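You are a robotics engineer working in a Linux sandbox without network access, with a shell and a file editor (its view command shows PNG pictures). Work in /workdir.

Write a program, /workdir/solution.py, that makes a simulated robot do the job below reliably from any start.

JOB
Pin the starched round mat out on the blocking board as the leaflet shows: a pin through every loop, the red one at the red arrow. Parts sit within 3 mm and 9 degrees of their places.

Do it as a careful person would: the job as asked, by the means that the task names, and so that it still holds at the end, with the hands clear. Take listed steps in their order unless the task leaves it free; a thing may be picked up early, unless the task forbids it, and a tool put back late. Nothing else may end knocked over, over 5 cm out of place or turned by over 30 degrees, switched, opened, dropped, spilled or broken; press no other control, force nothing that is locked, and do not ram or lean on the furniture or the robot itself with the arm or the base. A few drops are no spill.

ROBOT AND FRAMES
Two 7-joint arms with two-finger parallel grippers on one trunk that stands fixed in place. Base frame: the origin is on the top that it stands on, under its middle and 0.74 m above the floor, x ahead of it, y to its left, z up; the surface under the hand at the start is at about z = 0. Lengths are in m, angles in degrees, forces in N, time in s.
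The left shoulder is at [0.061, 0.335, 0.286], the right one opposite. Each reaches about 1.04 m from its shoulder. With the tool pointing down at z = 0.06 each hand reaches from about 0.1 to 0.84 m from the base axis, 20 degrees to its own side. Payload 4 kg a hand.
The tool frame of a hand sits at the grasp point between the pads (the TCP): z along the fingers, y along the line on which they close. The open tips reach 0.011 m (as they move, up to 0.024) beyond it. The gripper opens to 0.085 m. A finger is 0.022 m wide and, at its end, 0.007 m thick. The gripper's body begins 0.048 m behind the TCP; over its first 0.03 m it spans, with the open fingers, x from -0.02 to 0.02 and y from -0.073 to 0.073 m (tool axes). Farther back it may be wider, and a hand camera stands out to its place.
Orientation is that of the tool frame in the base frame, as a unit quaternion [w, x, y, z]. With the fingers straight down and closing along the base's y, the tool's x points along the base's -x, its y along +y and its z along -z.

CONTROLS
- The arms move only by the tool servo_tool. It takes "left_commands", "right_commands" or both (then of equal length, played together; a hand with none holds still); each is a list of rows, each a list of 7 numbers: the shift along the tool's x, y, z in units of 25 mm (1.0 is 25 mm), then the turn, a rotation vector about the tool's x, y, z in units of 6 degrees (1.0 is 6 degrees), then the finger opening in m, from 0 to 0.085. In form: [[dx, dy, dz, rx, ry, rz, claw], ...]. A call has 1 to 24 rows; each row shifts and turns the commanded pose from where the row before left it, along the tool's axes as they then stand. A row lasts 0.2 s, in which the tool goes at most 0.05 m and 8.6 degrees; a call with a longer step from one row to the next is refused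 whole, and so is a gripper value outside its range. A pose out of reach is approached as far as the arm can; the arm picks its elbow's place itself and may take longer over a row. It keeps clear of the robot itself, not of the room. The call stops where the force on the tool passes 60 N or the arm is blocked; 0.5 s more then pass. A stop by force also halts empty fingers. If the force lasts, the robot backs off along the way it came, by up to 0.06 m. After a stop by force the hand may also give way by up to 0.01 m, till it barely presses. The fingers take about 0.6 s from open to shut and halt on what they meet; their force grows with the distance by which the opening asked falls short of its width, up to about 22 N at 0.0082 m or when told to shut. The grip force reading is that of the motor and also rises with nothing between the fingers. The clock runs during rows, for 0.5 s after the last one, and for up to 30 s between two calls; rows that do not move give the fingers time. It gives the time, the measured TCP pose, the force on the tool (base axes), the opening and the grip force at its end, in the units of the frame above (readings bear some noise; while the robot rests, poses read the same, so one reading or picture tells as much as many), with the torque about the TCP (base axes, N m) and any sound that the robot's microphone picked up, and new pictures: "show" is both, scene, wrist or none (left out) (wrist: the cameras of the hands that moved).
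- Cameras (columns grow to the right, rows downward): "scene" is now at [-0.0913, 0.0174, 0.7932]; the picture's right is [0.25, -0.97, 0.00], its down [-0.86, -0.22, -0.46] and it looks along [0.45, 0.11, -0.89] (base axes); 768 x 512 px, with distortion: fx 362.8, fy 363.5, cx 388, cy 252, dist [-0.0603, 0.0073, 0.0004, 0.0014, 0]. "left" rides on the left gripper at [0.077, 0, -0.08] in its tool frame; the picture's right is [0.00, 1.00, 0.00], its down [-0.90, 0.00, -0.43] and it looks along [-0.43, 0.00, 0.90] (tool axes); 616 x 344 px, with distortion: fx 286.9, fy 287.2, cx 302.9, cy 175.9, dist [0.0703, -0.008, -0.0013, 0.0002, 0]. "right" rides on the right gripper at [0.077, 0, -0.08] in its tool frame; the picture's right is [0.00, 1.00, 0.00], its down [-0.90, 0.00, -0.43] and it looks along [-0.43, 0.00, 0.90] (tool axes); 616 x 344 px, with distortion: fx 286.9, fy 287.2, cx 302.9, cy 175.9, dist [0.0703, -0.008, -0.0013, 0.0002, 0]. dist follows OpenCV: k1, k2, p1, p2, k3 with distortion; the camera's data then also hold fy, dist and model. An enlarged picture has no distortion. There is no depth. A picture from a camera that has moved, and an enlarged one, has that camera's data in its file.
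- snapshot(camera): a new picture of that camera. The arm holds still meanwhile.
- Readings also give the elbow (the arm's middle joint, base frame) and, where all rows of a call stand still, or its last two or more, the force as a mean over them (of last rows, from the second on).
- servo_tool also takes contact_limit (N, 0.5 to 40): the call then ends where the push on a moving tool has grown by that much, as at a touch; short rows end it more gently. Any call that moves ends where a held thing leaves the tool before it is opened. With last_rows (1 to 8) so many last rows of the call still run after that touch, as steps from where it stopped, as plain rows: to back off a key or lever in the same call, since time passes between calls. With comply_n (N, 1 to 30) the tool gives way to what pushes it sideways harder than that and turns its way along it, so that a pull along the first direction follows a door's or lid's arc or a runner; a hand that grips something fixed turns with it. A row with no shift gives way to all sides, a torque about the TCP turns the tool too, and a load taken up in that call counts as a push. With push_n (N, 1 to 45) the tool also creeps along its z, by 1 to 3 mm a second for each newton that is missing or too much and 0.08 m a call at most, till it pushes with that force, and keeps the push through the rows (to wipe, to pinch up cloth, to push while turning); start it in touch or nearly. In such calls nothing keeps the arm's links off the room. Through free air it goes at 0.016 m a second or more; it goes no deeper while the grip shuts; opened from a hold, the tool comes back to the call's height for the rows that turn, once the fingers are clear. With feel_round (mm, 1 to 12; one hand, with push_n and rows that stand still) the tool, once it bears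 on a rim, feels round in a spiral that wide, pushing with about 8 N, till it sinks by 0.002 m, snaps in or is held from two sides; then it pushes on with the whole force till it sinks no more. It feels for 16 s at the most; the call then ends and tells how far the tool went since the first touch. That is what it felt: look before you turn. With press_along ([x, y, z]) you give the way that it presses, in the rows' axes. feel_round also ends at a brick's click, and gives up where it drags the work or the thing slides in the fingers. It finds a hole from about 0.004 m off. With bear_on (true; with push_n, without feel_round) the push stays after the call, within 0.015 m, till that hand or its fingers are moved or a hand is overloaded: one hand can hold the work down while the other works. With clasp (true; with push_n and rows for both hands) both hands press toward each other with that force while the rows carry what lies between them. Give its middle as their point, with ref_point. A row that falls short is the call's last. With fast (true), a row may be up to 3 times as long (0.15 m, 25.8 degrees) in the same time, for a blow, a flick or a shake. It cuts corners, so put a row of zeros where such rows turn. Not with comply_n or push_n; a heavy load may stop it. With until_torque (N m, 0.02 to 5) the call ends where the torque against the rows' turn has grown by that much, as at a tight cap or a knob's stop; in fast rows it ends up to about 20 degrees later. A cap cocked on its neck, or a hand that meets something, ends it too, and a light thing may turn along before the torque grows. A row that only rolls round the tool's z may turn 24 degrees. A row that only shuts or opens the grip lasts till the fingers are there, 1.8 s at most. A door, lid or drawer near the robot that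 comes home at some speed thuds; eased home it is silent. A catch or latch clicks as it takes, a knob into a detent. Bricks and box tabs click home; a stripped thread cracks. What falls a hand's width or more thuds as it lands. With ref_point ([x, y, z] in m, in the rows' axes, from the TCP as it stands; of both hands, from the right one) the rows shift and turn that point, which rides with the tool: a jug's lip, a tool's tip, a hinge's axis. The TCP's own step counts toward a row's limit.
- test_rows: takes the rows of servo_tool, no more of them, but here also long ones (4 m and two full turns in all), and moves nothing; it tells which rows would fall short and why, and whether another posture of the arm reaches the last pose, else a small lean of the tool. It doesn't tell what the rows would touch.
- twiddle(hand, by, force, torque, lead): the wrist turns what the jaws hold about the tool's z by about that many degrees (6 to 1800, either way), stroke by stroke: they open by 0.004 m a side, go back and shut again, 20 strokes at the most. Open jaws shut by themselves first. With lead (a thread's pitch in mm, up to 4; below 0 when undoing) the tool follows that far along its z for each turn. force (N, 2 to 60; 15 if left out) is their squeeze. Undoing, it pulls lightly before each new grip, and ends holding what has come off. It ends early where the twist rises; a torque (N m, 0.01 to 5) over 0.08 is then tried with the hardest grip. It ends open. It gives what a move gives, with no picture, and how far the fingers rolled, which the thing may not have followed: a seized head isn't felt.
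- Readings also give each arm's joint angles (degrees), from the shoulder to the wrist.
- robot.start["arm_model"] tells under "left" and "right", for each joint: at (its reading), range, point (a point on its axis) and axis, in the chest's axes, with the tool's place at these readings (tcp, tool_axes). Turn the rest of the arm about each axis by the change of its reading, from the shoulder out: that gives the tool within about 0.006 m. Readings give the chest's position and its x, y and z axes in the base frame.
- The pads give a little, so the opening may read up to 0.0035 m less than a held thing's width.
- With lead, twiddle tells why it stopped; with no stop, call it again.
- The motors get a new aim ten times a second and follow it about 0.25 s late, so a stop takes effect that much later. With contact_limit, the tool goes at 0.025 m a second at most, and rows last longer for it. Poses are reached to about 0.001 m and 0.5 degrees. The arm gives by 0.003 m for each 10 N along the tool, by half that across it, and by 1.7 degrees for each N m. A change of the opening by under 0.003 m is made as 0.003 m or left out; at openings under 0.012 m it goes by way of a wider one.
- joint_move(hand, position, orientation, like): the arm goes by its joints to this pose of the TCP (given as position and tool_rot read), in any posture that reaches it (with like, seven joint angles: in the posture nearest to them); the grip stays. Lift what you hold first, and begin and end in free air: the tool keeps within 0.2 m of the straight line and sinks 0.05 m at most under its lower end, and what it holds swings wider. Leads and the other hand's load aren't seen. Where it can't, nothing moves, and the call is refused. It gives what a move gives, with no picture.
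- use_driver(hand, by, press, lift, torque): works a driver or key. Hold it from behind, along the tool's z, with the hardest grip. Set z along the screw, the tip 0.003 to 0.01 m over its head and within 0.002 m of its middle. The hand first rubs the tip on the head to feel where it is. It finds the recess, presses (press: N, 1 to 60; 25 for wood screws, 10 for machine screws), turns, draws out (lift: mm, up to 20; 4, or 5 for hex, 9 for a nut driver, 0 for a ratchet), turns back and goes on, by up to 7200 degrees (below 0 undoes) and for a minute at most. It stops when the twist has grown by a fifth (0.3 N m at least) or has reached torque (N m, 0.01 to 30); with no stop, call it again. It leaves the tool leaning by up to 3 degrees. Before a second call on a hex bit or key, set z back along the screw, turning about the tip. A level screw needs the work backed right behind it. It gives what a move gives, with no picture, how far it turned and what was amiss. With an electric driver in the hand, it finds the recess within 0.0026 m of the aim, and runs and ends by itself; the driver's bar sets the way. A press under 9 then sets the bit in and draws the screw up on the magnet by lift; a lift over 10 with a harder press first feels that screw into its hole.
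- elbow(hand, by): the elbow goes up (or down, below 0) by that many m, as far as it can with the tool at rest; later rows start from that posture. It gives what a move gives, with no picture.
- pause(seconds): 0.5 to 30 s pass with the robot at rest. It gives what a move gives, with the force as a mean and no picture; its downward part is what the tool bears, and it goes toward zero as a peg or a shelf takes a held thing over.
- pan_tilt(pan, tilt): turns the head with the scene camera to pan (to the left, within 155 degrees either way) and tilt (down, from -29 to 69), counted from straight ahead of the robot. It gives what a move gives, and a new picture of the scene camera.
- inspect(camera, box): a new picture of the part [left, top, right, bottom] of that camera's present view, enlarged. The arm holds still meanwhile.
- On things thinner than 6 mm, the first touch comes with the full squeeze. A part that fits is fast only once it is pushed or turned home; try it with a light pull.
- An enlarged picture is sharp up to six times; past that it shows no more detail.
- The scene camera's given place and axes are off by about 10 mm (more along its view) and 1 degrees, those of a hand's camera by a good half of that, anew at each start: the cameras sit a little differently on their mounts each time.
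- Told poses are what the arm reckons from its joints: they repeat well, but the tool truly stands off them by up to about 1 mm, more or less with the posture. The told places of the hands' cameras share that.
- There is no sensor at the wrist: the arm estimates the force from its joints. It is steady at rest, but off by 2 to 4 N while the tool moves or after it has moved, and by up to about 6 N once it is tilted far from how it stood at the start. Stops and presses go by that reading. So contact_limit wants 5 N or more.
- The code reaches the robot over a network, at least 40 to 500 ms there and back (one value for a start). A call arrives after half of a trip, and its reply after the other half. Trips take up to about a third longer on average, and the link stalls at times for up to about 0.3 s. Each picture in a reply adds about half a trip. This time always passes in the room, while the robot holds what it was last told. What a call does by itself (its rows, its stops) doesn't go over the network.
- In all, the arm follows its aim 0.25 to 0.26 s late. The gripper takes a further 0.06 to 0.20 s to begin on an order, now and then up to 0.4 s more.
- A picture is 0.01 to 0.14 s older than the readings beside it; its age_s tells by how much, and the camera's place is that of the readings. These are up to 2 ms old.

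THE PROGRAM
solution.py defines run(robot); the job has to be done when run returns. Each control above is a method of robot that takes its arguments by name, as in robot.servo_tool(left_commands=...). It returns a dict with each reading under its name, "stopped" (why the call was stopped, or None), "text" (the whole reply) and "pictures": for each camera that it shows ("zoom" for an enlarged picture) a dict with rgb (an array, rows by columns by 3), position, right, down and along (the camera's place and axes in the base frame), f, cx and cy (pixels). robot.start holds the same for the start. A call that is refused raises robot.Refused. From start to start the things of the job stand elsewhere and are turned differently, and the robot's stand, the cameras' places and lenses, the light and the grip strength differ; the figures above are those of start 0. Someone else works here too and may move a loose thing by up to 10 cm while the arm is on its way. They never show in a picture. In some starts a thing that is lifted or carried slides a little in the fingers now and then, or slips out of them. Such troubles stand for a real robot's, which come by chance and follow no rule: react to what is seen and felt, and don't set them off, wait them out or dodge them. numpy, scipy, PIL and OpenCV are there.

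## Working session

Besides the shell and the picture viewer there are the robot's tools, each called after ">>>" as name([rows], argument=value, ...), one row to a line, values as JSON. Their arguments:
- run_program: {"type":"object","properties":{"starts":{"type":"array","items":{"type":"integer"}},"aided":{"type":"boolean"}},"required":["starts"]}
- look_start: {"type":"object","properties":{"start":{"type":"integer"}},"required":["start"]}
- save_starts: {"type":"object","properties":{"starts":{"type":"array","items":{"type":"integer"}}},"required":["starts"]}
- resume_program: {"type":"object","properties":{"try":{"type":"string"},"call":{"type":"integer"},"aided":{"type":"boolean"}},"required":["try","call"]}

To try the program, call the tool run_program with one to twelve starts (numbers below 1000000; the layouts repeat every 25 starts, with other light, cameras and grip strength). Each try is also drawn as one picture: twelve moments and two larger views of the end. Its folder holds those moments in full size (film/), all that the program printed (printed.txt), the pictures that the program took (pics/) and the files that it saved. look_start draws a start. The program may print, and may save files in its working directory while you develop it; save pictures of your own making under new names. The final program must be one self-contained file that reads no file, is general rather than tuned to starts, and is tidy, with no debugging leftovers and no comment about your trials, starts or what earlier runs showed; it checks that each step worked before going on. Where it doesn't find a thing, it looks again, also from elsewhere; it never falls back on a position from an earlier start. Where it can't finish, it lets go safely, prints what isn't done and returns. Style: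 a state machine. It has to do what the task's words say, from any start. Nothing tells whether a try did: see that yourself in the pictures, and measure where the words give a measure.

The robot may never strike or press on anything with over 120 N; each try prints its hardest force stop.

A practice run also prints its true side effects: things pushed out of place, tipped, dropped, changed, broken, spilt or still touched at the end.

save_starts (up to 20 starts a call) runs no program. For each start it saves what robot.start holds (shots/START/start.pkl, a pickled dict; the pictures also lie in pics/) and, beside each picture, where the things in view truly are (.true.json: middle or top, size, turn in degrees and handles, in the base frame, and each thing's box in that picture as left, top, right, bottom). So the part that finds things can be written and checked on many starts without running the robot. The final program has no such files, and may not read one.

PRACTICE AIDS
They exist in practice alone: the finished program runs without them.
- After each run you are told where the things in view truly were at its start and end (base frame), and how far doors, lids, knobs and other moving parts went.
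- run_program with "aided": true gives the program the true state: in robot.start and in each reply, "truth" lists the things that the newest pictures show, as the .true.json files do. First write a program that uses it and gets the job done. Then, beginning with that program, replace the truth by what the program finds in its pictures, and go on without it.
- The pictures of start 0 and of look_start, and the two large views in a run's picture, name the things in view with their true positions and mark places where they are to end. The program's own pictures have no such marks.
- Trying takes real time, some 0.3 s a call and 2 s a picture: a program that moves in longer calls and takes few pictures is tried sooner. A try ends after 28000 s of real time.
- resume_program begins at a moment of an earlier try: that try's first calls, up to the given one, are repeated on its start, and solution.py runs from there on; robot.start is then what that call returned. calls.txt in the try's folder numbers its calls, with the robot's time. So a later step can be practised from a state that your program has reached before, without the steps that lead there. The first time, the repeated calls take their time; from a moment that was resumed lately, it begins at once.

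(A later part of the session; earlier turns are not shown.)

```bash
cd /workdir && ls && wc -l src/*.py && cat src/55_held.py
```

```text
audit.py
auditrep.py
base.py
build.sh
calls.py
casts.py
collect.py
colstat.py
ctx.py
dev_a.py
dev_drop.py
dev_flip.py
dev_force.py
dev_grips.py
dev_rec.py
dev_trace.py
ed.py
endcheck.py
ev.py
forces.py
gripstats.py
hc.pkl
jumps.py
lint.py
matedge.py
mont.py
moved.py
movedrep.py
pics
plansim.py
pv.py
reachmap.py
replay.py
runs
shafts.py
shots
sol.py
solution.py
someone.py
src
src_bak_011
src_bak_013
src_bak_015
start0
t_chk.py
t_dims.py
t_held.py
t_held2.py
t_held3.py
t_hole.py
t_room.py
tools.py
topdown.py
trace.txt
truths.py
   175 src/10_geometry.py
   119 src/20_kinematics.py
   136 src/30_view.py
   134 src/40_room.py
   115 src/45_calib.py
   257 src/50_parts.py
    88 src/55_held.py
   135 src/60_world.py
   281 src/70_arm.py
   301 src/75_plans.py
   581 src/80_job.py
  2322 total
# ---------------------------------------------------------------- pins in the fingers and in holes

# Straight stretches of a pin's outline: their two ends as (place toward the tip, 0, radius) in mm.
FLANKS = {"waist": ((-5, 0, 6), (6, 0, 6)), "shaft": ((19, 0, 2), (23, 0, 2)),
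          "tip": ((24.5, 0, 1.65), (27, 0, 0.7))}


def edge_scores(view, heads, axes, parts):
    """How clearly a picture shows the edges that pins with these heads and axes would have."""
    way = view.eye - heads
    aside = unit(np.cross(axes, way))
    frames = np.stack([axes, np.cross(aside, axes), aside], -2) / 1000
    step, scores = 1500 * view.pixel_size(heads[0]), []

    def contrast(first, second):
        """Compares two rows of points, given in mm along the pin, toward the camera and aside."""
        a, b = [view.sample(view.logs, heads[:, None] + row @ frames, cv2.BORDER_REPLICATE)
                for row in (first, second)]
        return length((a - b).mean(1))

    for part, side in itertools.product(FLANKS.keys() & parts, (-1, 1)):
        line = np.linspace(*FLANKS[part], 6) * [1, 0, side]
        scores.append(contrast(line + step * UP, line - step * UP))
    if "ends" in parts:
        arc = heading(np.linspace(-50, 50, 8))[:, [2, 0, 1]]
        rise = (unit(way + HEAD_HALF * axes) * -axes).sum(-1)[:, None, None]
        down = step * (np.sqrt(1 - rise ** 2) * [1, 0, 0] + rise * [0, 1, 0])
        foot, near = 7 * arc + [10.5, 0, 0], 6.3 * arc - [10.5, 0, 0]
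        far = np.where(rise > 0, near * [1, -1, 1], near)
        inset = (far - near) * step / np.maximum(11 * rise, 2 * step)
        scores += [contrast(half + down, half - down) for half in (foot[:3], foot[-3:])]
        scores += [contrast(near + down, near + inset) + contrast(far - inset, far - down)] * 2
    return np.log1p(np.array(scores) / 0.15).mean(0)


def match_edges(view, pin, parts, aside=0, rise=0, depth=0, skew=0, swing=0):
    """The best of a pin's variants and its score, by the edges of the parts that are named.

    As the camera sees it, the pin is shifted aside, up and away, its head alone is shifted aside
    (all in mm), and it is swung toward the camera (degrees).
    """
    sight = unit(pin.head - view.eye)
    side = unit(np.cross(pin.axis, sight))
    aside, rise, depth, skew, swing = np.reshape(
        np.meshgrid(aside, rise, depth, skew, np.radians(swing)), (5, -1, 1))
    heads = pin.head + ((aside + skew) * side + rise * np.cross(side, sight) + depth * sight) / 1000
    axes = unit(np.cos(swing) * pin.axis + np.sin(swing) * np.cross(side, pin.axis)
                - skew / 22 * side)
    scores = edge_scores(view, heads, axes, parts)
    return Pin(pin.colour, heads[scores.argmax()], axes[scores.argmax()]), scores.max()


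def steps(half, step):
    return np.arange(-half, half + step / 2, step)


def fit_held_pin(view, tool, held):
    """The held pin in the tool frame: as it was unless it has clearly slid; None if unclear."""
    guess, shaft = match_edges(view, held.moved(tool), ["shaft"], aside=steps(2, 0.05))
    if shaft < 0.5:
        return None
    fits = []
    for rise, depth, swing in ((1.2, 1.5, 2), (9, 7.5, 30)):
        pin, _ = match_edges(view, guess, ["ends", "tip"], rise=steps(rise, 0.3),
                             depth=steps(depth, 1.5), swing=steps(swing, 2))
        pin, _ = match_edges(view, pin, ["ends"], rise=steps(0.3, 0.1), skew=steps(1.5, 0.25))
        fits.append(match_edges(view, pin, ["ends", "tip"], rise=steps(0.3, 0.075),
                                depth=steps(1, 0.25), swing=steps(1.5, 0.5)))
    (_, unmoved), (pin, slid) = fits
    if max(unmoved, slid) < 1.3:
        return None
    return held if slid < unmoved + 0.2 else pin.moved(inverse(tool))


def standing_height(view, seated):
    """How far a pin stands above its seat in a hole; None if no pin stands there."""
    pin, score = match_edges(view, seated, ["ends", "waist"], aside=steps(2, 0.2),
                             rise=steps(7, 0.2) + 4.5, skew=steps(1, 1), swing=steps(3, 3))
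    ray = unit(pin.head - view.eye)
    height = view.eye[2] + ray[2] * length((seated.head - view.eye)[:2]) / length(ray[:2])
    return height - seated.head[2] if score > 1.5 else None


def top_shows(view, pin):
    """Whether a picture from above has a standing pin's colour where its head should be."""
    return view.sample(view.mask(pin.colour), pin.head + 0.008 * UP + ring(0.004)).mean() > 0.55
```

```bash
cd /workdir && cat src/80_job.py
```

```text
# ---------------------------------------------------------------- the job

MAX_SETBACKS, MAX_SETBACKS_IN_A_ROW, MAX_STEPS = 70, 16, 500

# Where a pin's tip is tried in turn, in mm ahead of and beside the place seen for the hole.
PROBES = ((0, 0), (1.7, 0), (-1.7, 0), (3.4, 0), (-3.4, 0), (0, 1.6), (0, -1.6))

# A fit that finds nothing to work on in its picture counts as a setback too.
SETBACKS = (Setback, ValueError, IndexError, cv2.error)


class Job:
    """A state machine: each state is a method that does one step and returns the next state."""

    def __init__(self, robot):
        self.world = World()
        self.rig = Rig(robot, self.world)
        self.arm, self.idle = Arm(self.rig, "left", self.world), Arm(self.rig, "right", self.world)
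        self.world.trunk = (np.zeros(3), camera_pose(self.rig.lenses["scene"])[:3, 3])
        self.calibrated = self.mat_in_place = self.hole_confirmed = self.pin_unchecked = False
        self.pin = self.held = self.carry = None
        self.setbacks = self.setbacks_in_a_row = 0

    def run(self):
        state = self.survey_room
        for _ in range(MAX_STEPS):
            try:
                state = state()
            except SETBACKS as setback:
                print(f"{state.__name__}: {setback}")
                self.setbacks += 1
                self.setbacks_in_a_row += 1
                state = self.recover
            if (state is None or self.setbacks > MAX_SETBACKS
                    or self.setbacks_in_a_row > MAX_SETBACKS_IN_A_ROW):
                break
        self.leave()
        self.report(checked=state is None)

    # ---- looking

    def close_up(self, points, margin):
        return self.rig.close_up(self.arm.hand, points, margin)

    def first_reached(self, arm, options, path_of, failure):
        """Travels to the start of the first option's path that the arm can get to."""
        for option in options[:5]:
            path = path_of(option)
            if arm.travel(path[0], path[1:]):
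                return option
        raise Setback(failure)

    def view_from(self, target, distance, leans=(15, 0, 30, -15, 45, 60),
                  azimuths=range(0, 360, 20)):
        """Brings the hand's camera to look at a point from this distance, or else askance."""
        arm = self.arm
        for stretch, askance in ((1, 0), (1.3, 0), (1.2, 0.6), (1.2, -0.6)):
            sight = apply(self.rig.mounts[arm.hand],
                          stretch * distance * unit(np.array([askance, -0.15, 1])))
            options = []
            for rank, lean in enumerate(leans):
                tools = np.array([pose_through(hand_rotation(azimuth, lean), sight, target)
                                  for azimuth in azimuths])
                for tool in tools[self.world.clearance(tools, arm.gap, load=arm.load) > 0.02]:
                    options += [(cost + 0.25 * rank, tool) for cost, _ in arm.postures([tool])[:1]]
            if any(arm.travel(tool) for tool in ranked(options)[:4]):
                return
        raise Setback("there is no place to look from")

    def park(self, arm):
        """Raises a hand in front of its own shoulder, out of the head camera's way."""
        options = []
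        for reach, side, azimuth in itertools.product((0.22, 0.3), (0, -25, 25), range(0, 360, 30)):
            tool = pose(hand_rotation(azimuth, 0),
                        arm.shape.shoulder + reach * heading(side) + 0.07 * UP)
            if self.world.clearance(tool, arm.gap) > 0.03:
                options += [(cost + abs(side) / 50 + 4 * reach, tool)
                            for cost, _ in arm.postures([tool])[:1]]
        self.first_reached(arm, ranked(options), lambda tool: [tool], "no place to park")

    def map_room(self, view):
        """Notes the walls, the leaflet, the pin block and the bare table round the board."""
        world = self.world
        world.walls = find_walls(view, world.board) or world.walls
        if not world.walls:
            return
        leaflet = find_leaflet(view, world.board, world.walls[0])
        if leaflet is not None:
            world.leaflet = leaflet
        world.neighbour = max(world.neighbour, find_neighbour(view, world.board, world.walls))
        self.note_block([view])
        spots = apply(world.board, grid(-BOARD_TOP * UP, 0.36, 0.03)).reshape(-1, 3)
        surroundings = spots[:, None] + np.r_[ring(0.025), ring(0.05)]
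        bare = view.sample(table_mask(view, world.board) * view.open, surroundings).mean(1) > 0.75
        ahead, far = world.walls[0]
        world.bare_table = spots[bare & (spots @ ahead > far - 0.7)]

    def note_block(self, views):
        block = find_slab(views, "block", BLOCK_SIZE, BLOCK_TOP, self.world.board[:3, 3], 0.5,
                          neutral=("blue", "red"))
        if block is not None:
            self.world.block = block

    def note_mat(self, view):
        mat = find_mat(view, self.world.mat[:3, 3])
        if mat is None:
            raise Setback("the mat is not where it was expected")
        self.world.mat = mat

    def track_board(self):
        """Checks with the head camera whether the board has moved; True if it has."""
        world = self.world
        view = self.rig.close_up("scene", world.board[:3, 3] + ring(0.24), 0)
        rough = find_slab([view], "wood", (BOARD_SIDE, BOARD_SIDE), BOARD_TOP, world.board[:3, 3],
                          0.33, neutral=("pink", "brown", "yellow", "red", "blue"))
        board = None if rough is None else fit_board(view, rough)
        if board is None:
            return False
        board = min((board @ pose(turn("z", 90 * k), 0) for k in range(4)),
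                    key=lambda side: pose_gap(side, world.board)[1])
        moved = length(apply(board, ring(0.1)) - apply(world.board, ring(0.1))).max() > 0.004
        if moved:
            world.move_board(board)
        return moved

    def look_at_board(self):
        """Measures the board from above, and returns the picture."""
        for _ in range(2):
            self.view_from(self.world.board[:3, 3], 0.3)
            view = self.close_up(self.world.board[:3, 3] + ring(0.14), 0)
            board = fit_board(view, self.world.board)
            if board is not None:
                self.world.move_board(board)
                return view
            self.park(self.arm)
            self.track_board()
        raise Setback("the board is not where it was")

    def pin_stands(self, seated):
        """Looks for a pin in its hole from above, and if need be once more at a slant."""
        for leans in ((15, 30, 0), (-15, 45)):
            self.view_from(seated.head, 0.19, leans)
            if top_shows(self.close_up(seated.head, 0.03), seated):
                return True
        return False

    def next_hole(self):
        return next((entry for entry in PIN_ORDER if entry[0] not in self.world.placed), None)

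    # ---- getting ready

    def survey_room(self):
        """Finds the board and what is round it, and parks the idle arm."""
        rig, world = self.rig, self.world
        pan, tilt = rig.robot.start["head pan, tilt"]
        for swing in (0, 20, -20, 40):
            wide = (rig.turn_head(pan + swing, tilt) if swing or self.setbacks
                    else rig.view("scene", rig.lenses["scene"]))
            world.board, _ = find_board([wide])
            if world.board is None:
                continue
            rig.balance("scene", wide)
            close = rig.close_up("scene", apply(world.board, ring(0.14)), 0.005)
            found = calibrate([close], world.board, 0.01, 1)
            if found:
                rig.corrections["scene"], world.board, _ = found
                wide.frame = wide.told @ rig.corrections["scene"]
            self.map_room(wide)
            if world.leaflet is not None:
                break
        else:
            raise Setback("the board and the leaflet are not in sight")
        middle = find_mat_roughly([wide], STAND_TOP)
        world.mat = None if middle is None else level_pose(middle, 0, STAND_TOP + MAT_THICK / 2)
        world.other_arm = rig.spheres(self.arm.hand)
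        try:
            self.park(self.idle)
        finally:
            world.other_arm = rig.spheres(self.idle.hand)
        return self.calibrate_cameras

    def calibrate_cameras(self):
        """Looks at the board's holes from several sides to learn how the cameras are mounted."""
        rig, world, views = self.rig, self.world, []
        first = bearing(self.arm.tool[:3, 0])
        steep, flat = (-15, -5, 5), (48, 38, 28)
        for side, leans, distance in ((0, steep, 0.3), (0, flat, 0.25), (90, flat, 0.28),
                                      (90, steep, 0.24), (180, flat, 0.24), (180, steep, 0.27),
                                      (270, flat, 0.27), (270, steep, 0.27)):
            if len(views) == 5:
                break
            with contextlib.suppress(Setback):
                self.view_from(world.board[:3, 3], distance, leans,
                               first + side + np.array([-20, 0, 20]))
                views.append(self.close_up(apply(world.board, ring(0.135)), 0.005))
                rig.balance(self.arm.hand, views[-1])
        board, arrow_seen = find_board(views) if views else (None, False)
        found = arrow_seen and calibrate(views, board, 0.008, 1)
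        if not found or found[2] > 0.0008:
            raise Setback("the board's holes and arrow do not show clearly")
        rig.corrections[self.arm.hand], world.board, _ = found
        self.park(self.arm)
        close = rig.close_up("scene", apply(world.board, ring(0.15)), 0.005)
        found = calibrate([close], world.board, 0.01, 1e-5)
        if not found or found[2] > 0.0005 or length(found[0][:3, 3]) > 0.07:
            raise Setback("the two cameras do not agree on the board")
        rig.corrections["scene"] = found[0]
        self.map_room(rig.snapshot("scene"))
        self.calibrated = True
        return self.locate_mat

    # ---- the mat

    def locate_mat(self):
        """Finds the mat with the head camera, then measures it with the hand's."""
        world = self.world
        self.park(self.arm)
        self.track_board()
        view = self.rig.close_up("scene", world.board[:3, 3] + ring(0.36), 0)
        middle = find_mat_roughly([view], 0.035)
        if middle is None:
            middle = find_mat_roughly([self.rig.snapshot("scene")], 0.035)
        if middle is None:
            raise Setback("the mat is not in sight")
        world.mat = level_pose(middle, 0, STAND_TOP)
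        world.note_pins(view)
        self.view_from(middle, 0.28)
        self.note_mat(self.close_up(middle + ring(0.12), 0.005))
        loops = apply(world.mat, ring(OUTER_RING))
        if world.stand is None and abs(loops[:, 2] - STAND_TOP).max() < 0.004:
            world.stand = world.mat[:3, 3]
        return self.check_mat if world.mat_miss() < 0.004 else self.grip_mat

    def grip_mat(self):
        """Pinches the loop by which the mat is best carried."""
        arm, world = self.arm, self.world
        arm.grip(LOOP_OPENING)

        def path_of(carry):
            frames = [blend(world.mat, mat_goal(world.board, carry[1]), share)
                      for share in np.linspace(0, 1, 5)]
            return [backed(world.mat @ carry[0], APPROACH)] + [f @ carry[0] for f in frames]

        grip, yaw = self.first_reached(arm, mat_carries(arm), path_of, "no loop can be reached")
        view = self.rig.snapshot(arm.hand)
        mat, share = fit_mat(view, mat_rays(view), world.mat,
                             np.array([0.01, 0.01, 1e-5, 1e-4, 1e-4, 0.1]))
        if share < 0.6 or pose_gap(mat @ grip, world.mat @ grip)[0] > 0.005:
            raise Setback("the mat has moved")
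        self.approach(mat @ grip)
        if not 0.011 < arm.grip(0) < 0.02:
            arm.grip(LOOP_OPENING)
            raise Setback("the fingers missed the loop")
        height = carry_height(world)
        self.carry = (inverse(arm.tool) @ (mat if height > MAT_TOP else world.mat), yaw, height)
        return self.lay_mat

    def lay_mat(self):
        """Carries the mat over the board, looks how it hangs, and lays its loops on the holes."""
        arm, world = self.arm, self.world
        held, yaw, height = self.carry

        def carry_to(frame, z, speed, touch=None):
            target = level_pose(frame[:3, 3], bearing(frame[:3, 0]), z) @ inverse(held)
            reached = arm.glide(target, speed, touch)
            if arm.gap < 0.008:
                raise Setback("the mat slipped from the fingers")
            return reached

        if height > MAT_TOP:
            carry_to(world.mat, height, 0.03)
            carry_to(mat_goal(world.board, yaw), height, 0.06)
            if self.track_board():
                carry_to(mat_goal(world.board, yaw), height, 0.06)
            carry_to(mat_goal(world.board, yaw), MAT_TOP + 0.008, 0.04)
            view = self.rig.snapshot(arm.hand)
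            mat, share = fit_mat(view, mat_rays(view), arm.tool @ held,
                                 np.array([0.01, 0.01, 0.003, 0.02, 0.02, 0.1]),
                                 (0.005, 0.002, 0.0005))
            if share > 0.6:
                held = inverse(arm.tool) @ level_pose(mat[:3, 3], bearing(mat[:3, 0]),
                                                      (arm.tool @ held)[2, 3])
            tips_below = FINGER_TIP - held[2, 3]
            height = BOARD_TOP + max(tips_below, MAT_THICK / 2) + 0.0004
        carry_to(mat_goal(world.board, yaw), height, 0.01, touch=6)
        world.mat = level_pose((arm.tool @ held)[:3, 3], bearing((arm.tool @ held)[:3, 0]),
                               BOARD_TOP + MAT_THICK / 2)
        self.let_go(arm.gap + 0.0045)
        return self.check_mat

    def check_mat(self):
        """Measures how far the loops are from their holes."""
        world = self.world
        self.note_mat(self.look_at_board())
        slack = 0.0013 + 0.001 * len(world.placed) + 0.0002 * self.setbacks_in_a_row
        self.mat_in_place = world.mat_miss() < min(slack, 0.0035)
        if self.held is not None:
            self.hole_confirmed = self.mat_in_place
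            return self.set_pin if self.mat_in_place else self.lay_pin
        if not self.mat_in_place:
            self.setbacks_in_a_row += 1
            return self.grip_mat
        self.setbacks_in_a_row = 0
        return self.choose_pin if world.placed else self.search_pins

    # ---- the pins

    def search_pins(self):
        """Looks from more and more places until a pin of the colour needed next shows."""
        world, colour = self.world, self.next_hole()[1]
        middle = world.board[:3, 3]
        self.park(self.arm)
        self.track_board()
        head_view = self.rig.close_up("scene", middle + 0.12 * world.walls[1][0] + ring(0.34), 0)
        world.note_pins(head_view)
        places = [] if world.block is None else [world.block[:3, 3]]
        again = self.setbacks_in_a_row
        around = (0.28, 0.4, 0.22)[again % 3] * heading(np.arange(90, 450, 45) + 17 * again)
        places += [place for place in (middle, *(middle + around))
                   if all(place @ outward < distance + 0.05 for outward, distance in world.walls)]
        for place in places:
            with contextlib.suppress(Setback):
                self.view_from(place, 0.34)
                view = self.rig.snapshot(self.arm.hand)
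                self.note_block([view, head_view])
                world.note_pins(view)
            if any(pin.colour == colour for pin in world.loose):
                return self.choose_pin
        world.note_pins(self.rig.snapshot("scene"))
        raise Setback(f"no loose {colour} pin is in sight")

    def choose_pin(self):
        """Picks the next pin, or a neighbour to move aside if that pin has failed repeatedly."""
        world = self.world
        if self.next_hole() is None:
            return self.check_all
        pins = [pin for pin in world.loose if pin.colour == self.next_hole()[1]]
        if not pins:
            return self.search_pins
        wanted = min(pins, key=lambda pin: (pin.tries, length(pin.head - world.board[:3, 3])))
        in_the_way = [pin for pin in world.loose
                      if length(pin.head - wanted.head) < 0.06 and pin.tries < wanted.tries - 2]
        self.pin = min(in_the_way, key=lambda pin: length(pin.head - wanted.head), default=wanted)
        return self.inspect_pin

    def inspect_pin(self):
        """Looks closely at how the chosen pin lies, from two sides if one does not tell."""
        arm, world, pin = self.arm, self.world, self.pin
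        pin.tries += 1
        self.view_from(pin.head, 0.19)
        view = self.close_up(pin.head, 0.05)
        if pin not in world.note_pins(view):
            world.loose = [other for other in world.loose if other is not pin]
            world.note_pins(self.rig.snapshot(arm.hand))
            raise Setback("the pin is no longer there")
        if pin.axis is None or pin.tries > 2:
            self.view_from(pin.head, 0.19, (45, -15, 60),
                           bearing(arm.tool[:3, 0]) + np.array([-120, -90, -60, 60, 90, 120]))
            found, share = pin_from_two_views([view, self.close_up(pin.head, 0.04)], pin.colour,
                                              pin.head)
            if share < 0.3:
                raise Setback("how the pin lies does not show")
            pin.head, pin.axis = found.head, found.axis
        return self.grip_pin

    def grip_pin(self):
        """Takes the chosen pin after a last look that it has not moved."""
        arm, world, pin = self.arm, self.world, self.pin
        if arm.opening != SIDE_OPENING:
            arm.grip(SIDE_OPENING)
        grip = self.first_reached(arm, usable_grips(arm, pin, world.hole(self.next_hole()[0])),
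                                  lambda grip: grip_path(grip.tool),
                                  "there is no room to grip the pin")
        view = self.close_up(pin.head, 0.022)
        outline = view.outline(pin_mask(view, pin.colour, pin.head))
        found, share = fit_pin([(view, outline)], pin, 1e-4, 0.004 if pin.axis[2] > -0.95 else 0.02)
        if (share < 0.4 or length(found.head - pin.head) > 0.005
                or angle_between(found.axis, pin.axis) > 12):
            pin.axis = None
            raise Setback("the pin has moved")
        swing = turn("z", (bearing(found.axis) - bearing(pin.axis)) * (abs(pin.axis[2]) < 0.9))
        tool = pose(swing, found.head - swing @ pin.head) @ grip.tool
        pin.head, pin.axis = found.head, found.axis
        if arm.opening != grip.opening:
            arm.grip(grip.opening)
        self.approach(tool)
        held = pin.moved(inverse(arm.tool))
        narrowest = 2 * (HEAD_HALF if held_endwise(held) else HEAD_RADIUS)
        if not narrowest - 0.004 < arm.grip(0) < grip.width + 0.002:
            arm.grip(grip.opening)
            raise Setback("the fingers missed the pin")
        if abs(held.axis[1]) < 0.2:
            held.axis = unit(held.axis * [1, 0, 1])
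        if arm.gap < 0.03:
            held.head = held.head * [1, 0, 1]
        self.held, self.hole_confirmed = held, False
        world.loose.remove(pin)
        arm.load = np.array([[*held.head, 0.012], [*held.tip, 0.003]])
        arm.glide(shifted(arm.aim, LIFT * UP), 0.05)
        if arm.gap < 0.008:
            raise Setback("the pin slipped from the fingers")
        due = held.colour == self.next_hole()[1]
        return self.set_pin if due and ready_to_set(held) else self.lay_pin

    def lay_pin(self):
        """Lays the held pin on the table so that it can be gripped for setting."""
        arm, world, held = self.arm, self.world, self.held
        tool = self.first_reached(arm, laying_places(arm, held, world.hole(self.next_hole()[0])),
                                  lambda tool: [shifted(tool, LIFT * UP), tool],
                                  "there is no room to lay the pin down")
        arm.glide(shifted(tool, 0.015 * UP))
        arm.glide(tool, 0.012, touch=5)
        laid = held.moved(arm.tool)
        self.pin = Pin(held.colour, at_height(laid.head, HEAD_RADIUS),
                       heading(bearing(laid.axis)), tries=1)
        world.loose.append(self.pin)
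        self.let_go(arm.gap + 0.008)
        if not self.mat_in_place:
            return self.locate_mat
        if self.pin in world.note_pins(self.close_up(self.pin.head, 0.035)):
            return self.inspect_pin if self.pin.axis is None else self.grip_pin
        return self.inspect_pin

    def set_pin(self):
        """Looks at the loop and at the held pin, then sets the pin through it into the hole."""
        arm, world = self.arm, self.world
        index, colour = self.next_hole()
        hole = world.hole(index)
        azimuth = self.first_reached(arm, setting_azimuths(arm, self.held, hole),
                                     lambda azimuth: setting_path(self.held, azimuth, hole),
                                     "the hole cannot be reached")
        view = self.close_up(hole, 0.016)
        seen = find_hole(view, hole) if loop_shows(view, hole) else None
        if seen is not None:
            ahead = heading(azimuth)
            hole = hole + 0.85 * (seen - hole) - 0.4 * ((seen - hole) @ ahead) * ahead
        elif not self.hole_confirmed:
            return self.set_pin if self.track_board() else self.check_mat
        for height in (0.03, 0.012):
            arm.glide(setting_pose(self.held, azimuth, hole + height * UP), CARRYING_SPEED)
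        for ahead, aside in PROBES:
            pin = self.held.moved(arm.tool)
            held = fit_held_pin(self.close_up([pin.head - HEAD_HALF * pin.axis, pin.tip], 0.011),
                                arm.tool, self.held)
            self.held = held or self.held
            if held is None or not ready_to_set(held):
                break
            target = hole + (ahead * heading(azimuth) + aside * heading(azimuth + 90)) / 1000
            if self.insert(azimuth, target):
                world.placed[index], self.pin_unchecked = colour, True
                self.let_go(SIDE_OPENING)
                return self.check_pin
            arm.glide(setting_pose(held, azimuth, target + 0.012 * UP), 0.04)
        arm.glide(shifted(arm.aim, 0.03 * UP), CARRYING_SPEED)
        raise Setback("the pin sits badly in the fingers or does not go in")

    def insert(self, azimuth, target):
        """Lowers the held pin's tip at the target; True if the shaft has entered a hole."""
        arm, held = self.arm, self.held
        arm.glide(setting_pose(held, azimuth, target + 0.007 * UP), 0.04)
        deep = setting_pose(held, azimuth, target - setting_depth(held) * UP)

        def depth():
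            return BOARD_TOP - apply(arm.tool, held.tip)[2]

        if not arm.glide(deep, 0.007, touch=5) and depth() > 0.002:
            arm.glide(deep, 0.007, touch=9)
        if arm.gap < 0.008:
            raise Setback("the pin slipped from the fingers")
        return depth() > 0.0055

    def check_pin(self):
        """Looks whether the pin that was just let go stands in its hole, fully down."""
        seated = self.world.placed_pins()[-1]
        height = standing_height(self.close_up(seated.head, 0.024), seated)
        return self.press_pin if height is None or height > 0.0025 else self.accept_pin

    def press_pin(self):
        """Makes sure that a doubtful pin is in its hole, and presses it home."""
        arm, seated = self.arm, self.world.placed_pins()[-1]
        if not self.pin_stands(seated):
            return self.reject_pin
        arm.grip(0)
        tool = self.first_reached(arm, pressing_poses(arm, seated), pressing_path,
                                  "there is no room to press the pin")
        arm.glide(backed(tool, APPROACH / 2))
        arm.glide(tool, 0.008, touch=15)
        home = arm.tool[2, 3] - tool[2, 3] < 0.0025
        arm.glide(backed(tool, APPROACH))
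        arm.grip(SIDE_OPENING)
        return self.accept_pin if home else self.reject_pin

    def reject_pin(self):
        """Counts the last pin as a loose one again, so that it is set anew."""
        self.world.placed.popitem()
        self.pin_unchecked = False
        self.world.note_pins(self.rig.snapshot(self.arm.hand))
        raise Setback("the pin does not sit in its hole")

    def accept_pin(self):
        """After the first pin the mat can still turn, so it is checked again."""
        self.pin_unchecked, self.setbacks_in_a_row = False, 0
        return self.check_mat if len(self.world.placed) == 1 else self.choose_pin

    def check_all(self):
        """Looks once more at every pin and at the mat."""
        world = self.world
        view = self.look_at_board()
        for index, seated in zip(list(world.placed), world.placed_pins()):
            if not top_shows(view, seated) and not self.pin_stands(seated):
                del world.placed[index]
                raise Setback(f"the pin is gone from hole {index}")
        self.note_mat(view)
        self.mat_in_place = world.mat_miss() < 0.003
        return None

    # ---- shared moves, recovery and the end

    def approach(self, tool):
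        """Brings the open fingers round a thing, stopping at a touch."""
        arm = self.arm
        arm.glide(backed(tool, 0.75 * APPROACH))
        if arm.glide(backed(tool, 0.004), 0.025, touch=6) and arm.glide(tool, 0.008, touch=5):
            return
        if pose_gap(arm.tool, tool)[0] > 0.0025:
            arm.glide(backed(tool, APPROACH))
            raise Setback("the fingers met something on their way")
        arm.glide(shifted(arm.aim, 0.0005 * UP))

    def let_go(self, opening):
        arm = self.arm
        arm.grip(opening)
        self.held = self.carry = arm.load = None
        arm.follow([backed(arm.aim, APPROACH * share ** 2) for share in np.linspace(0.1, 1, 9)])

    def recover(self):
        """Gets the hand clear after a setback and works out where to go on."""
        arm = self.arm
        if not self.calibrated:
            return self.survey_room
        if self.carry and arm.gap > 0.008:
            arm.glide(shifted(arm.aim, -0.06 * UP), 0.015, touch=5)
            self.let_go(LOOP_OPENING)
        dropped = self.held is not None and arm.grip(0) < 0.008
        if dropped or self.carry:
            self.held = self.carry = arm.load = None
        low = 0.085 - arm.tool[2, 3]
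        if low > 0:
            arm.glide(shifted(arm.aim, low * UP), 0.025, touch=15)
        if self.held is not None:
            return self.lay_pin
        if self.pin_unchecked:
            return self.press_pin
        if not self.mat_in_place:
            return self.locate_mat
        return self.search_pins if dropped else self.choose_pin

    def leave(self):
        """Puts down whatever is still held and gets the hand clear."""
        arm = self.arm
        with contextlib.suppress(*SETBACKS):
            if self.recover() == self.lay_pin:
                self.lay_pin()
        with contextlib.suppress(*SETBACKS):
            if self.held is not None:
                arm.glide(shifted(arm.aim, -arm.aim[2, 3] * UP), 0.02, touch=5)
                self.let_go(arm.gap + 0.008)
        with contextlib.suppress(*SETBACKS):
            if self.world.other_arm is not None:
                self.park(arm)

    def report(self, checked):
        undone = [] if self.mat_in_place else ["the mat is not in its place on the board"]
        undone += [f"hole {index} from the arrow has no {colour} pin"
                   for index, colour in PIN_ORDER if index not in self.world.placed]
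        undone += [] if checked else ["the last check was not made"]
        print("Not done: " + "; ".join(undone) if undone else "Done: the mat is pinned out.")


def run(robot):
    Job(robot).run()
```

```bash
cd /workdir && cat dev_flip.py dev_rec.py dev_trace.py replay.py shafts.py build.sh ed.py
```

```text
_usable0=usable_grips; _fit0=fit_held_pin; _set0=Job.set_pin; _F={'stage':0,'on':False,'at':-1}
def usable_grips(arm,pin,hole):
    if _F['stage']<3 and abs(pin.axis[2])<0.2 and len(arm.world.placed)>_F['at']+1:
        pin.axis=-pin.axis
        G=[g for g in _usable0(arm,pin,hole) if ready_to_set(pin.moved(inverse(g.tool)))]
        if G: _F['on']=True; _F['stage']+=1; _F['at']=len(arm.world.placed); print('FLIPPED, stage',_F['stage']); return G
        pin.axis=-pin.axis
    return _usable0(arm,pin,hole)
def fit_held_pin(view,tool,held):
    if _F['on']: _F['on']=False; return held
    return _fit0(view,tool,held)
def set_pin(self):
    if not(_F['on'] and _F['stage']>1): return _set0(self)
    _F['on']=False; arm,w,h=self.arm,self.world,self.held
    spots=w.bare_table[np.minimum(w.things_distance(w.bare_table),w.room_distance(w.bare_table))>0.05]
    spots=spots[np.argsort(length(spots-arm.tool[:3,3]))]
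    if _F['stage']==3: spots=[apply(w.block,[x,0,0]) for x in (0.06,-0.06,0.02,-0.02)]
    for s,az in itertools.product(spots,range(0,360,20)):
        T=pose_through(hand_rotation(az,-held_angle(h)),h.head,s+0.0107*UP); P=[shifted(T,0.05*UP),T,backed(T,APPROACH)]
        if path_cost(arm,P,0.03) and arm.travel(P[0],P[1:]):
            arm.glide(T,0.015,touch=5); self.let_go(SIDE_OPENING); print('stood on its head at',s); return self.search_pins
    return _set0(self)
Job.set_pin=set_pin


import pickle as _pk, time as _tm, traceback as _tb
class _Rec:
    def __init__(s, robot):
        s.r=robot; s.Refused=robot.Refused; s.start=robot.start; s.log=[('start',{},s.strip(robot.start))]; s.truth=robot.start.get('truth'); s.npic=0
    def strip(s,r):
        r=dict(r); r['pictures']={c:{k:v for k,v in p.items() if k!='rgb'} for c,p in (r.get('pictures') or {}).items()}; return r
    def __getattr__(s,n):
        def f(**kw):
            try: r=getattr(s.r,n)(**kw)
            except s.Refused as e:
                s.log.append((n,kw,str(e))); raise
            s.log.append((n,kw,s.strip(r)))
            if r.get('truth'): s.truth=r['truth']
            return r
        return f
_run0=run
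def run(robot):
    global REC
    REC=rec=_Rec(robot); t0=_tm.time()
    try: _run0(rec)
    except Exception: print(_tb.format_exc())
    _pk.dump(rec.log,open('log.pkl','wb'))
    print('real',round(_tm.time()-t0),'cpu',round(_tm.process_time()))


def _wrap_states():
    import functools
    for n in ['survey_room','calibrate_cameras','locate_mat','grip_mat','lay_mat','check_mat','search_pins','inspect_pin','grip_pin','lay_pin','set_pin','insert','check_pin','press_pin','check_all','recover']:
        if not hasattr(Job,n): continue
        def mk(f):
            @functools.wraps(f)
            def g(self,*a):
                TR.write(f"[{len(REC.log)-1}] t={self.rig.readings['t']} {f.__name__}\n"); TR.flush()
                SNAP.append((len(REC.log)-1,f.__name__,_pk.dumps(dict(corr=self.rig.corrections,world={k:([vars(p) for p in v] if k=='loose' else v) for k,v in vars(self.world).items()},held=self.held and vars(self.held),pin=self.pin and vars(self.pin),args=a))))
                try: return f(self,*a)
                except Setback as e:
                    TR.write(f"   SETBACK {e}\n"); raise
                except Exception:
                    print(_tb.format_exc()); raise
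                finally: _pk.dump(SNAP,open('snap.pkl','wb'))
            return g
        setattr(Job,n,mk(getattr(Job,n)))
    def spy(n,fmt):
        f=globals()[n]
        def g(*a,**k):
            r=f(*a,**k); TR.write(f"   {n} {fmt(a,r)}\n"); TR.flush(); return r
        globals()[n]=g
    spy('mat_error',lambda a,r:round(r*1000,2))
    spy('standing_height',lambda a,r:r and round(r*1000,1))
    spy('loop_shows',lambda a,r:r)
    spy('calibrate',lambda a,r:r and (len(a[0]),(r[0][:3,3]*1000).round(1),r[1][:2,3].round(4),bearing(r[1][:3,0]).round(2),round(r[2]*1000,2)))
    spy('find_hole',lambda a,r:None if r is None else ((r-a[1])*1000).round(1))
    spy('fit_held_pin',lambda a,r:r and (((r.tip-a[2].tip)*1000).round(1),round(held_angle(r)-held_angle(a[2]),1)))
TR=open('trace.txt','w'); SNAP=[]
_wrap_states()
import pickle,glob,cv2,numpy as np,os
import sol
def loadlog(D):
    log=pickle.load(open(D+'/log.pkl','rb'))
    files=sorted(glob.glob(D+'/pics/*.png'),key=lambda f:int(os.path.basename(f).split('_')[0]))
    for n,kw,r in log:
        if isinstance(r,str): continue
        for c,p in r['pictures'].items():
            f=next((f for f in files if f.endswith(c+'.png')),None)
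            if f: files.remove(f); p['file']=f
    return log
def fill(r):
    r=dict(r); r['pictures']={c:dict(p,rgb=cv2.imread(p['file'])[:,:,::-1].copy()) for c,p in r['pictures'].items()}; return r
class Fake:
    class Refused(Exception): pass
    def __init__(s,D): s.log=loadlog(D); s.start=fill(s.log[0][2]); s.i=0
def snaps(D):
    return [(i,n,pickle.loads(b)) for i,n,b in pickle.load(open(D+'/snap.pkl','rb'))]
def mkworld(d):
    w=sol.World(); vars(w).update(d['world']); w.loose=[sol.Pin(**p) for p in w.loose]; return w
def views(D,corr=None):
    S=snaps(D) if os.path.exists(D+'/snap.pkl') else []
    f=Fake(D); rig=sol.Rig(f,sol.World()); out=[]
    if corr: rig.corrections.update(corr)
    acc={}
    for i,(n,kw,r) in enumerate(f.log):
        if isinstance(r,str): continue
        acc.update(r)
        if i and r['pictures']: out.append((i,kw.get('camera','scene'),dict(acc)))
    def get(k):
        i,cam,r=out[k]; r=fill(r); rig.readings.update(r)
        st=[s for s in S if s[0]<i][-1:]
        if st: rig.world=mkworld(st[0][2]); rig.corrections.update(corr or st[0][2]['corr'])
        v=rig.view(cam,list(r['pictures'].values())[0]); v.world=rig.world
        if st: v.state=st[0][1]; v.snap=st[0][2]
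        v.truth=r.get('truth'); v.tool=rig.tool('left'); v.gap=rig.gap('left'); v.cam=cam; v.call=i
        return v
    return rig,out,get
def bgr(v): return v.rgb.clip(0,255).astype('u1')[:,:,::-1].copy()
def dots(im,uv,c=(0,255,0),r=1):
    for u in np.reshape(uv,(-1,2)):
        if abs(u).max()<5000: cv2.circle(im,(int(round(u[0]*16)),int(round(u[1]*16))),int(r*16),c,-1,cv2.LINE_AA,4)
def sheet(ims,cols,out='pics/m1.png',scale=1):
    h=max(i.shape[0] for i in ims); w=max(i.shape[1] for i in ims); M=np.zeros((-(-len(ims)//cols)*h,cols*w,3),'u1')
    for k,i in enumerate(ims): M[k//cols*h:k//cols*h+i.shape[0],k%cols*w:k%cols*w+i.shape[1]]=i
    cv2.imwrite(out,cv2.resize(M,None,fx=scale,fy=scale,interpolation=cv2.INTER_AREA))
def tboard(T):
    t=[t for t in T if 'board' in t['name']][0]; return sol.level_pose(t['centre'],t['yaw']+90,0.02)
def pick(D,states=None,cam=None,calls=None):
    rig,out,get=views(D); S=snaps(D)
    for k,(i,c,r) in enumerate(out):
        st=[s[1] for s in S if s[0]<i][-1]
        if (states is None or st in states) and (cam is None or c==cam) and (calls is None or i in calls): yield get(k)
def tr(v,name): return [t for t in (v.truth or []) if name in t['name']]
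from replay import *
from sol import *
R=[]
for D in sorted(glob.glob('runs/01[1256]_start*')):
    S=snaps(D); last=None
    for v in pick(D,states=['set_pin'],cam='left'):
        s=[s for s in S if s[0]<v.call][-1][0]; first=s!=last; last=s
        if first: continue
        h=Pin(**v.snap['held']).moved(v.tool)
        R.append((match_edges(v,h,['shaft'],aside=steps(2,.05))[1],match_edges(v,Pin(h.colour,h.head,-h.axis),['shaft'],aside=steps(2,.05))[1],D[5:],v.call))
R.sort(); print(len(R)); [print(np.round(r[:2],2),r[2:]) for r in R[:8]]; print(np.percentile([r[0] for r in R],[5,50]))
#!/bin/bash
cd /workdir; cat src/[0-9]*.py > sol.py; cp sol.py solution.py
if [ -n "$1" ]; then for f in "$@"; do cat $f >> solution.py; done; fi
def sub(f,a,b):
    f='/workdir/src/'+f if not f.startswith('/') else f
    s=open(f).read(); assert s.count(a)==1,(f,a,s.count(a)); open(f,'w').write(s.replace(a,b))
def between(f,a,b,new):
    """replace from marker a (inclusive) to marker b (exclusive)"""
    f='/workdir/src/'+f if not f.startswith('/') else f
    s=open(f).read(); assert s.count(a)==1,(f,a,s.count(a)); i=s.index(a); j=s.index(b,i+len(a)) if b else len(s)
    open(f,'w').write(s[:i]+new+s[j:])
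```

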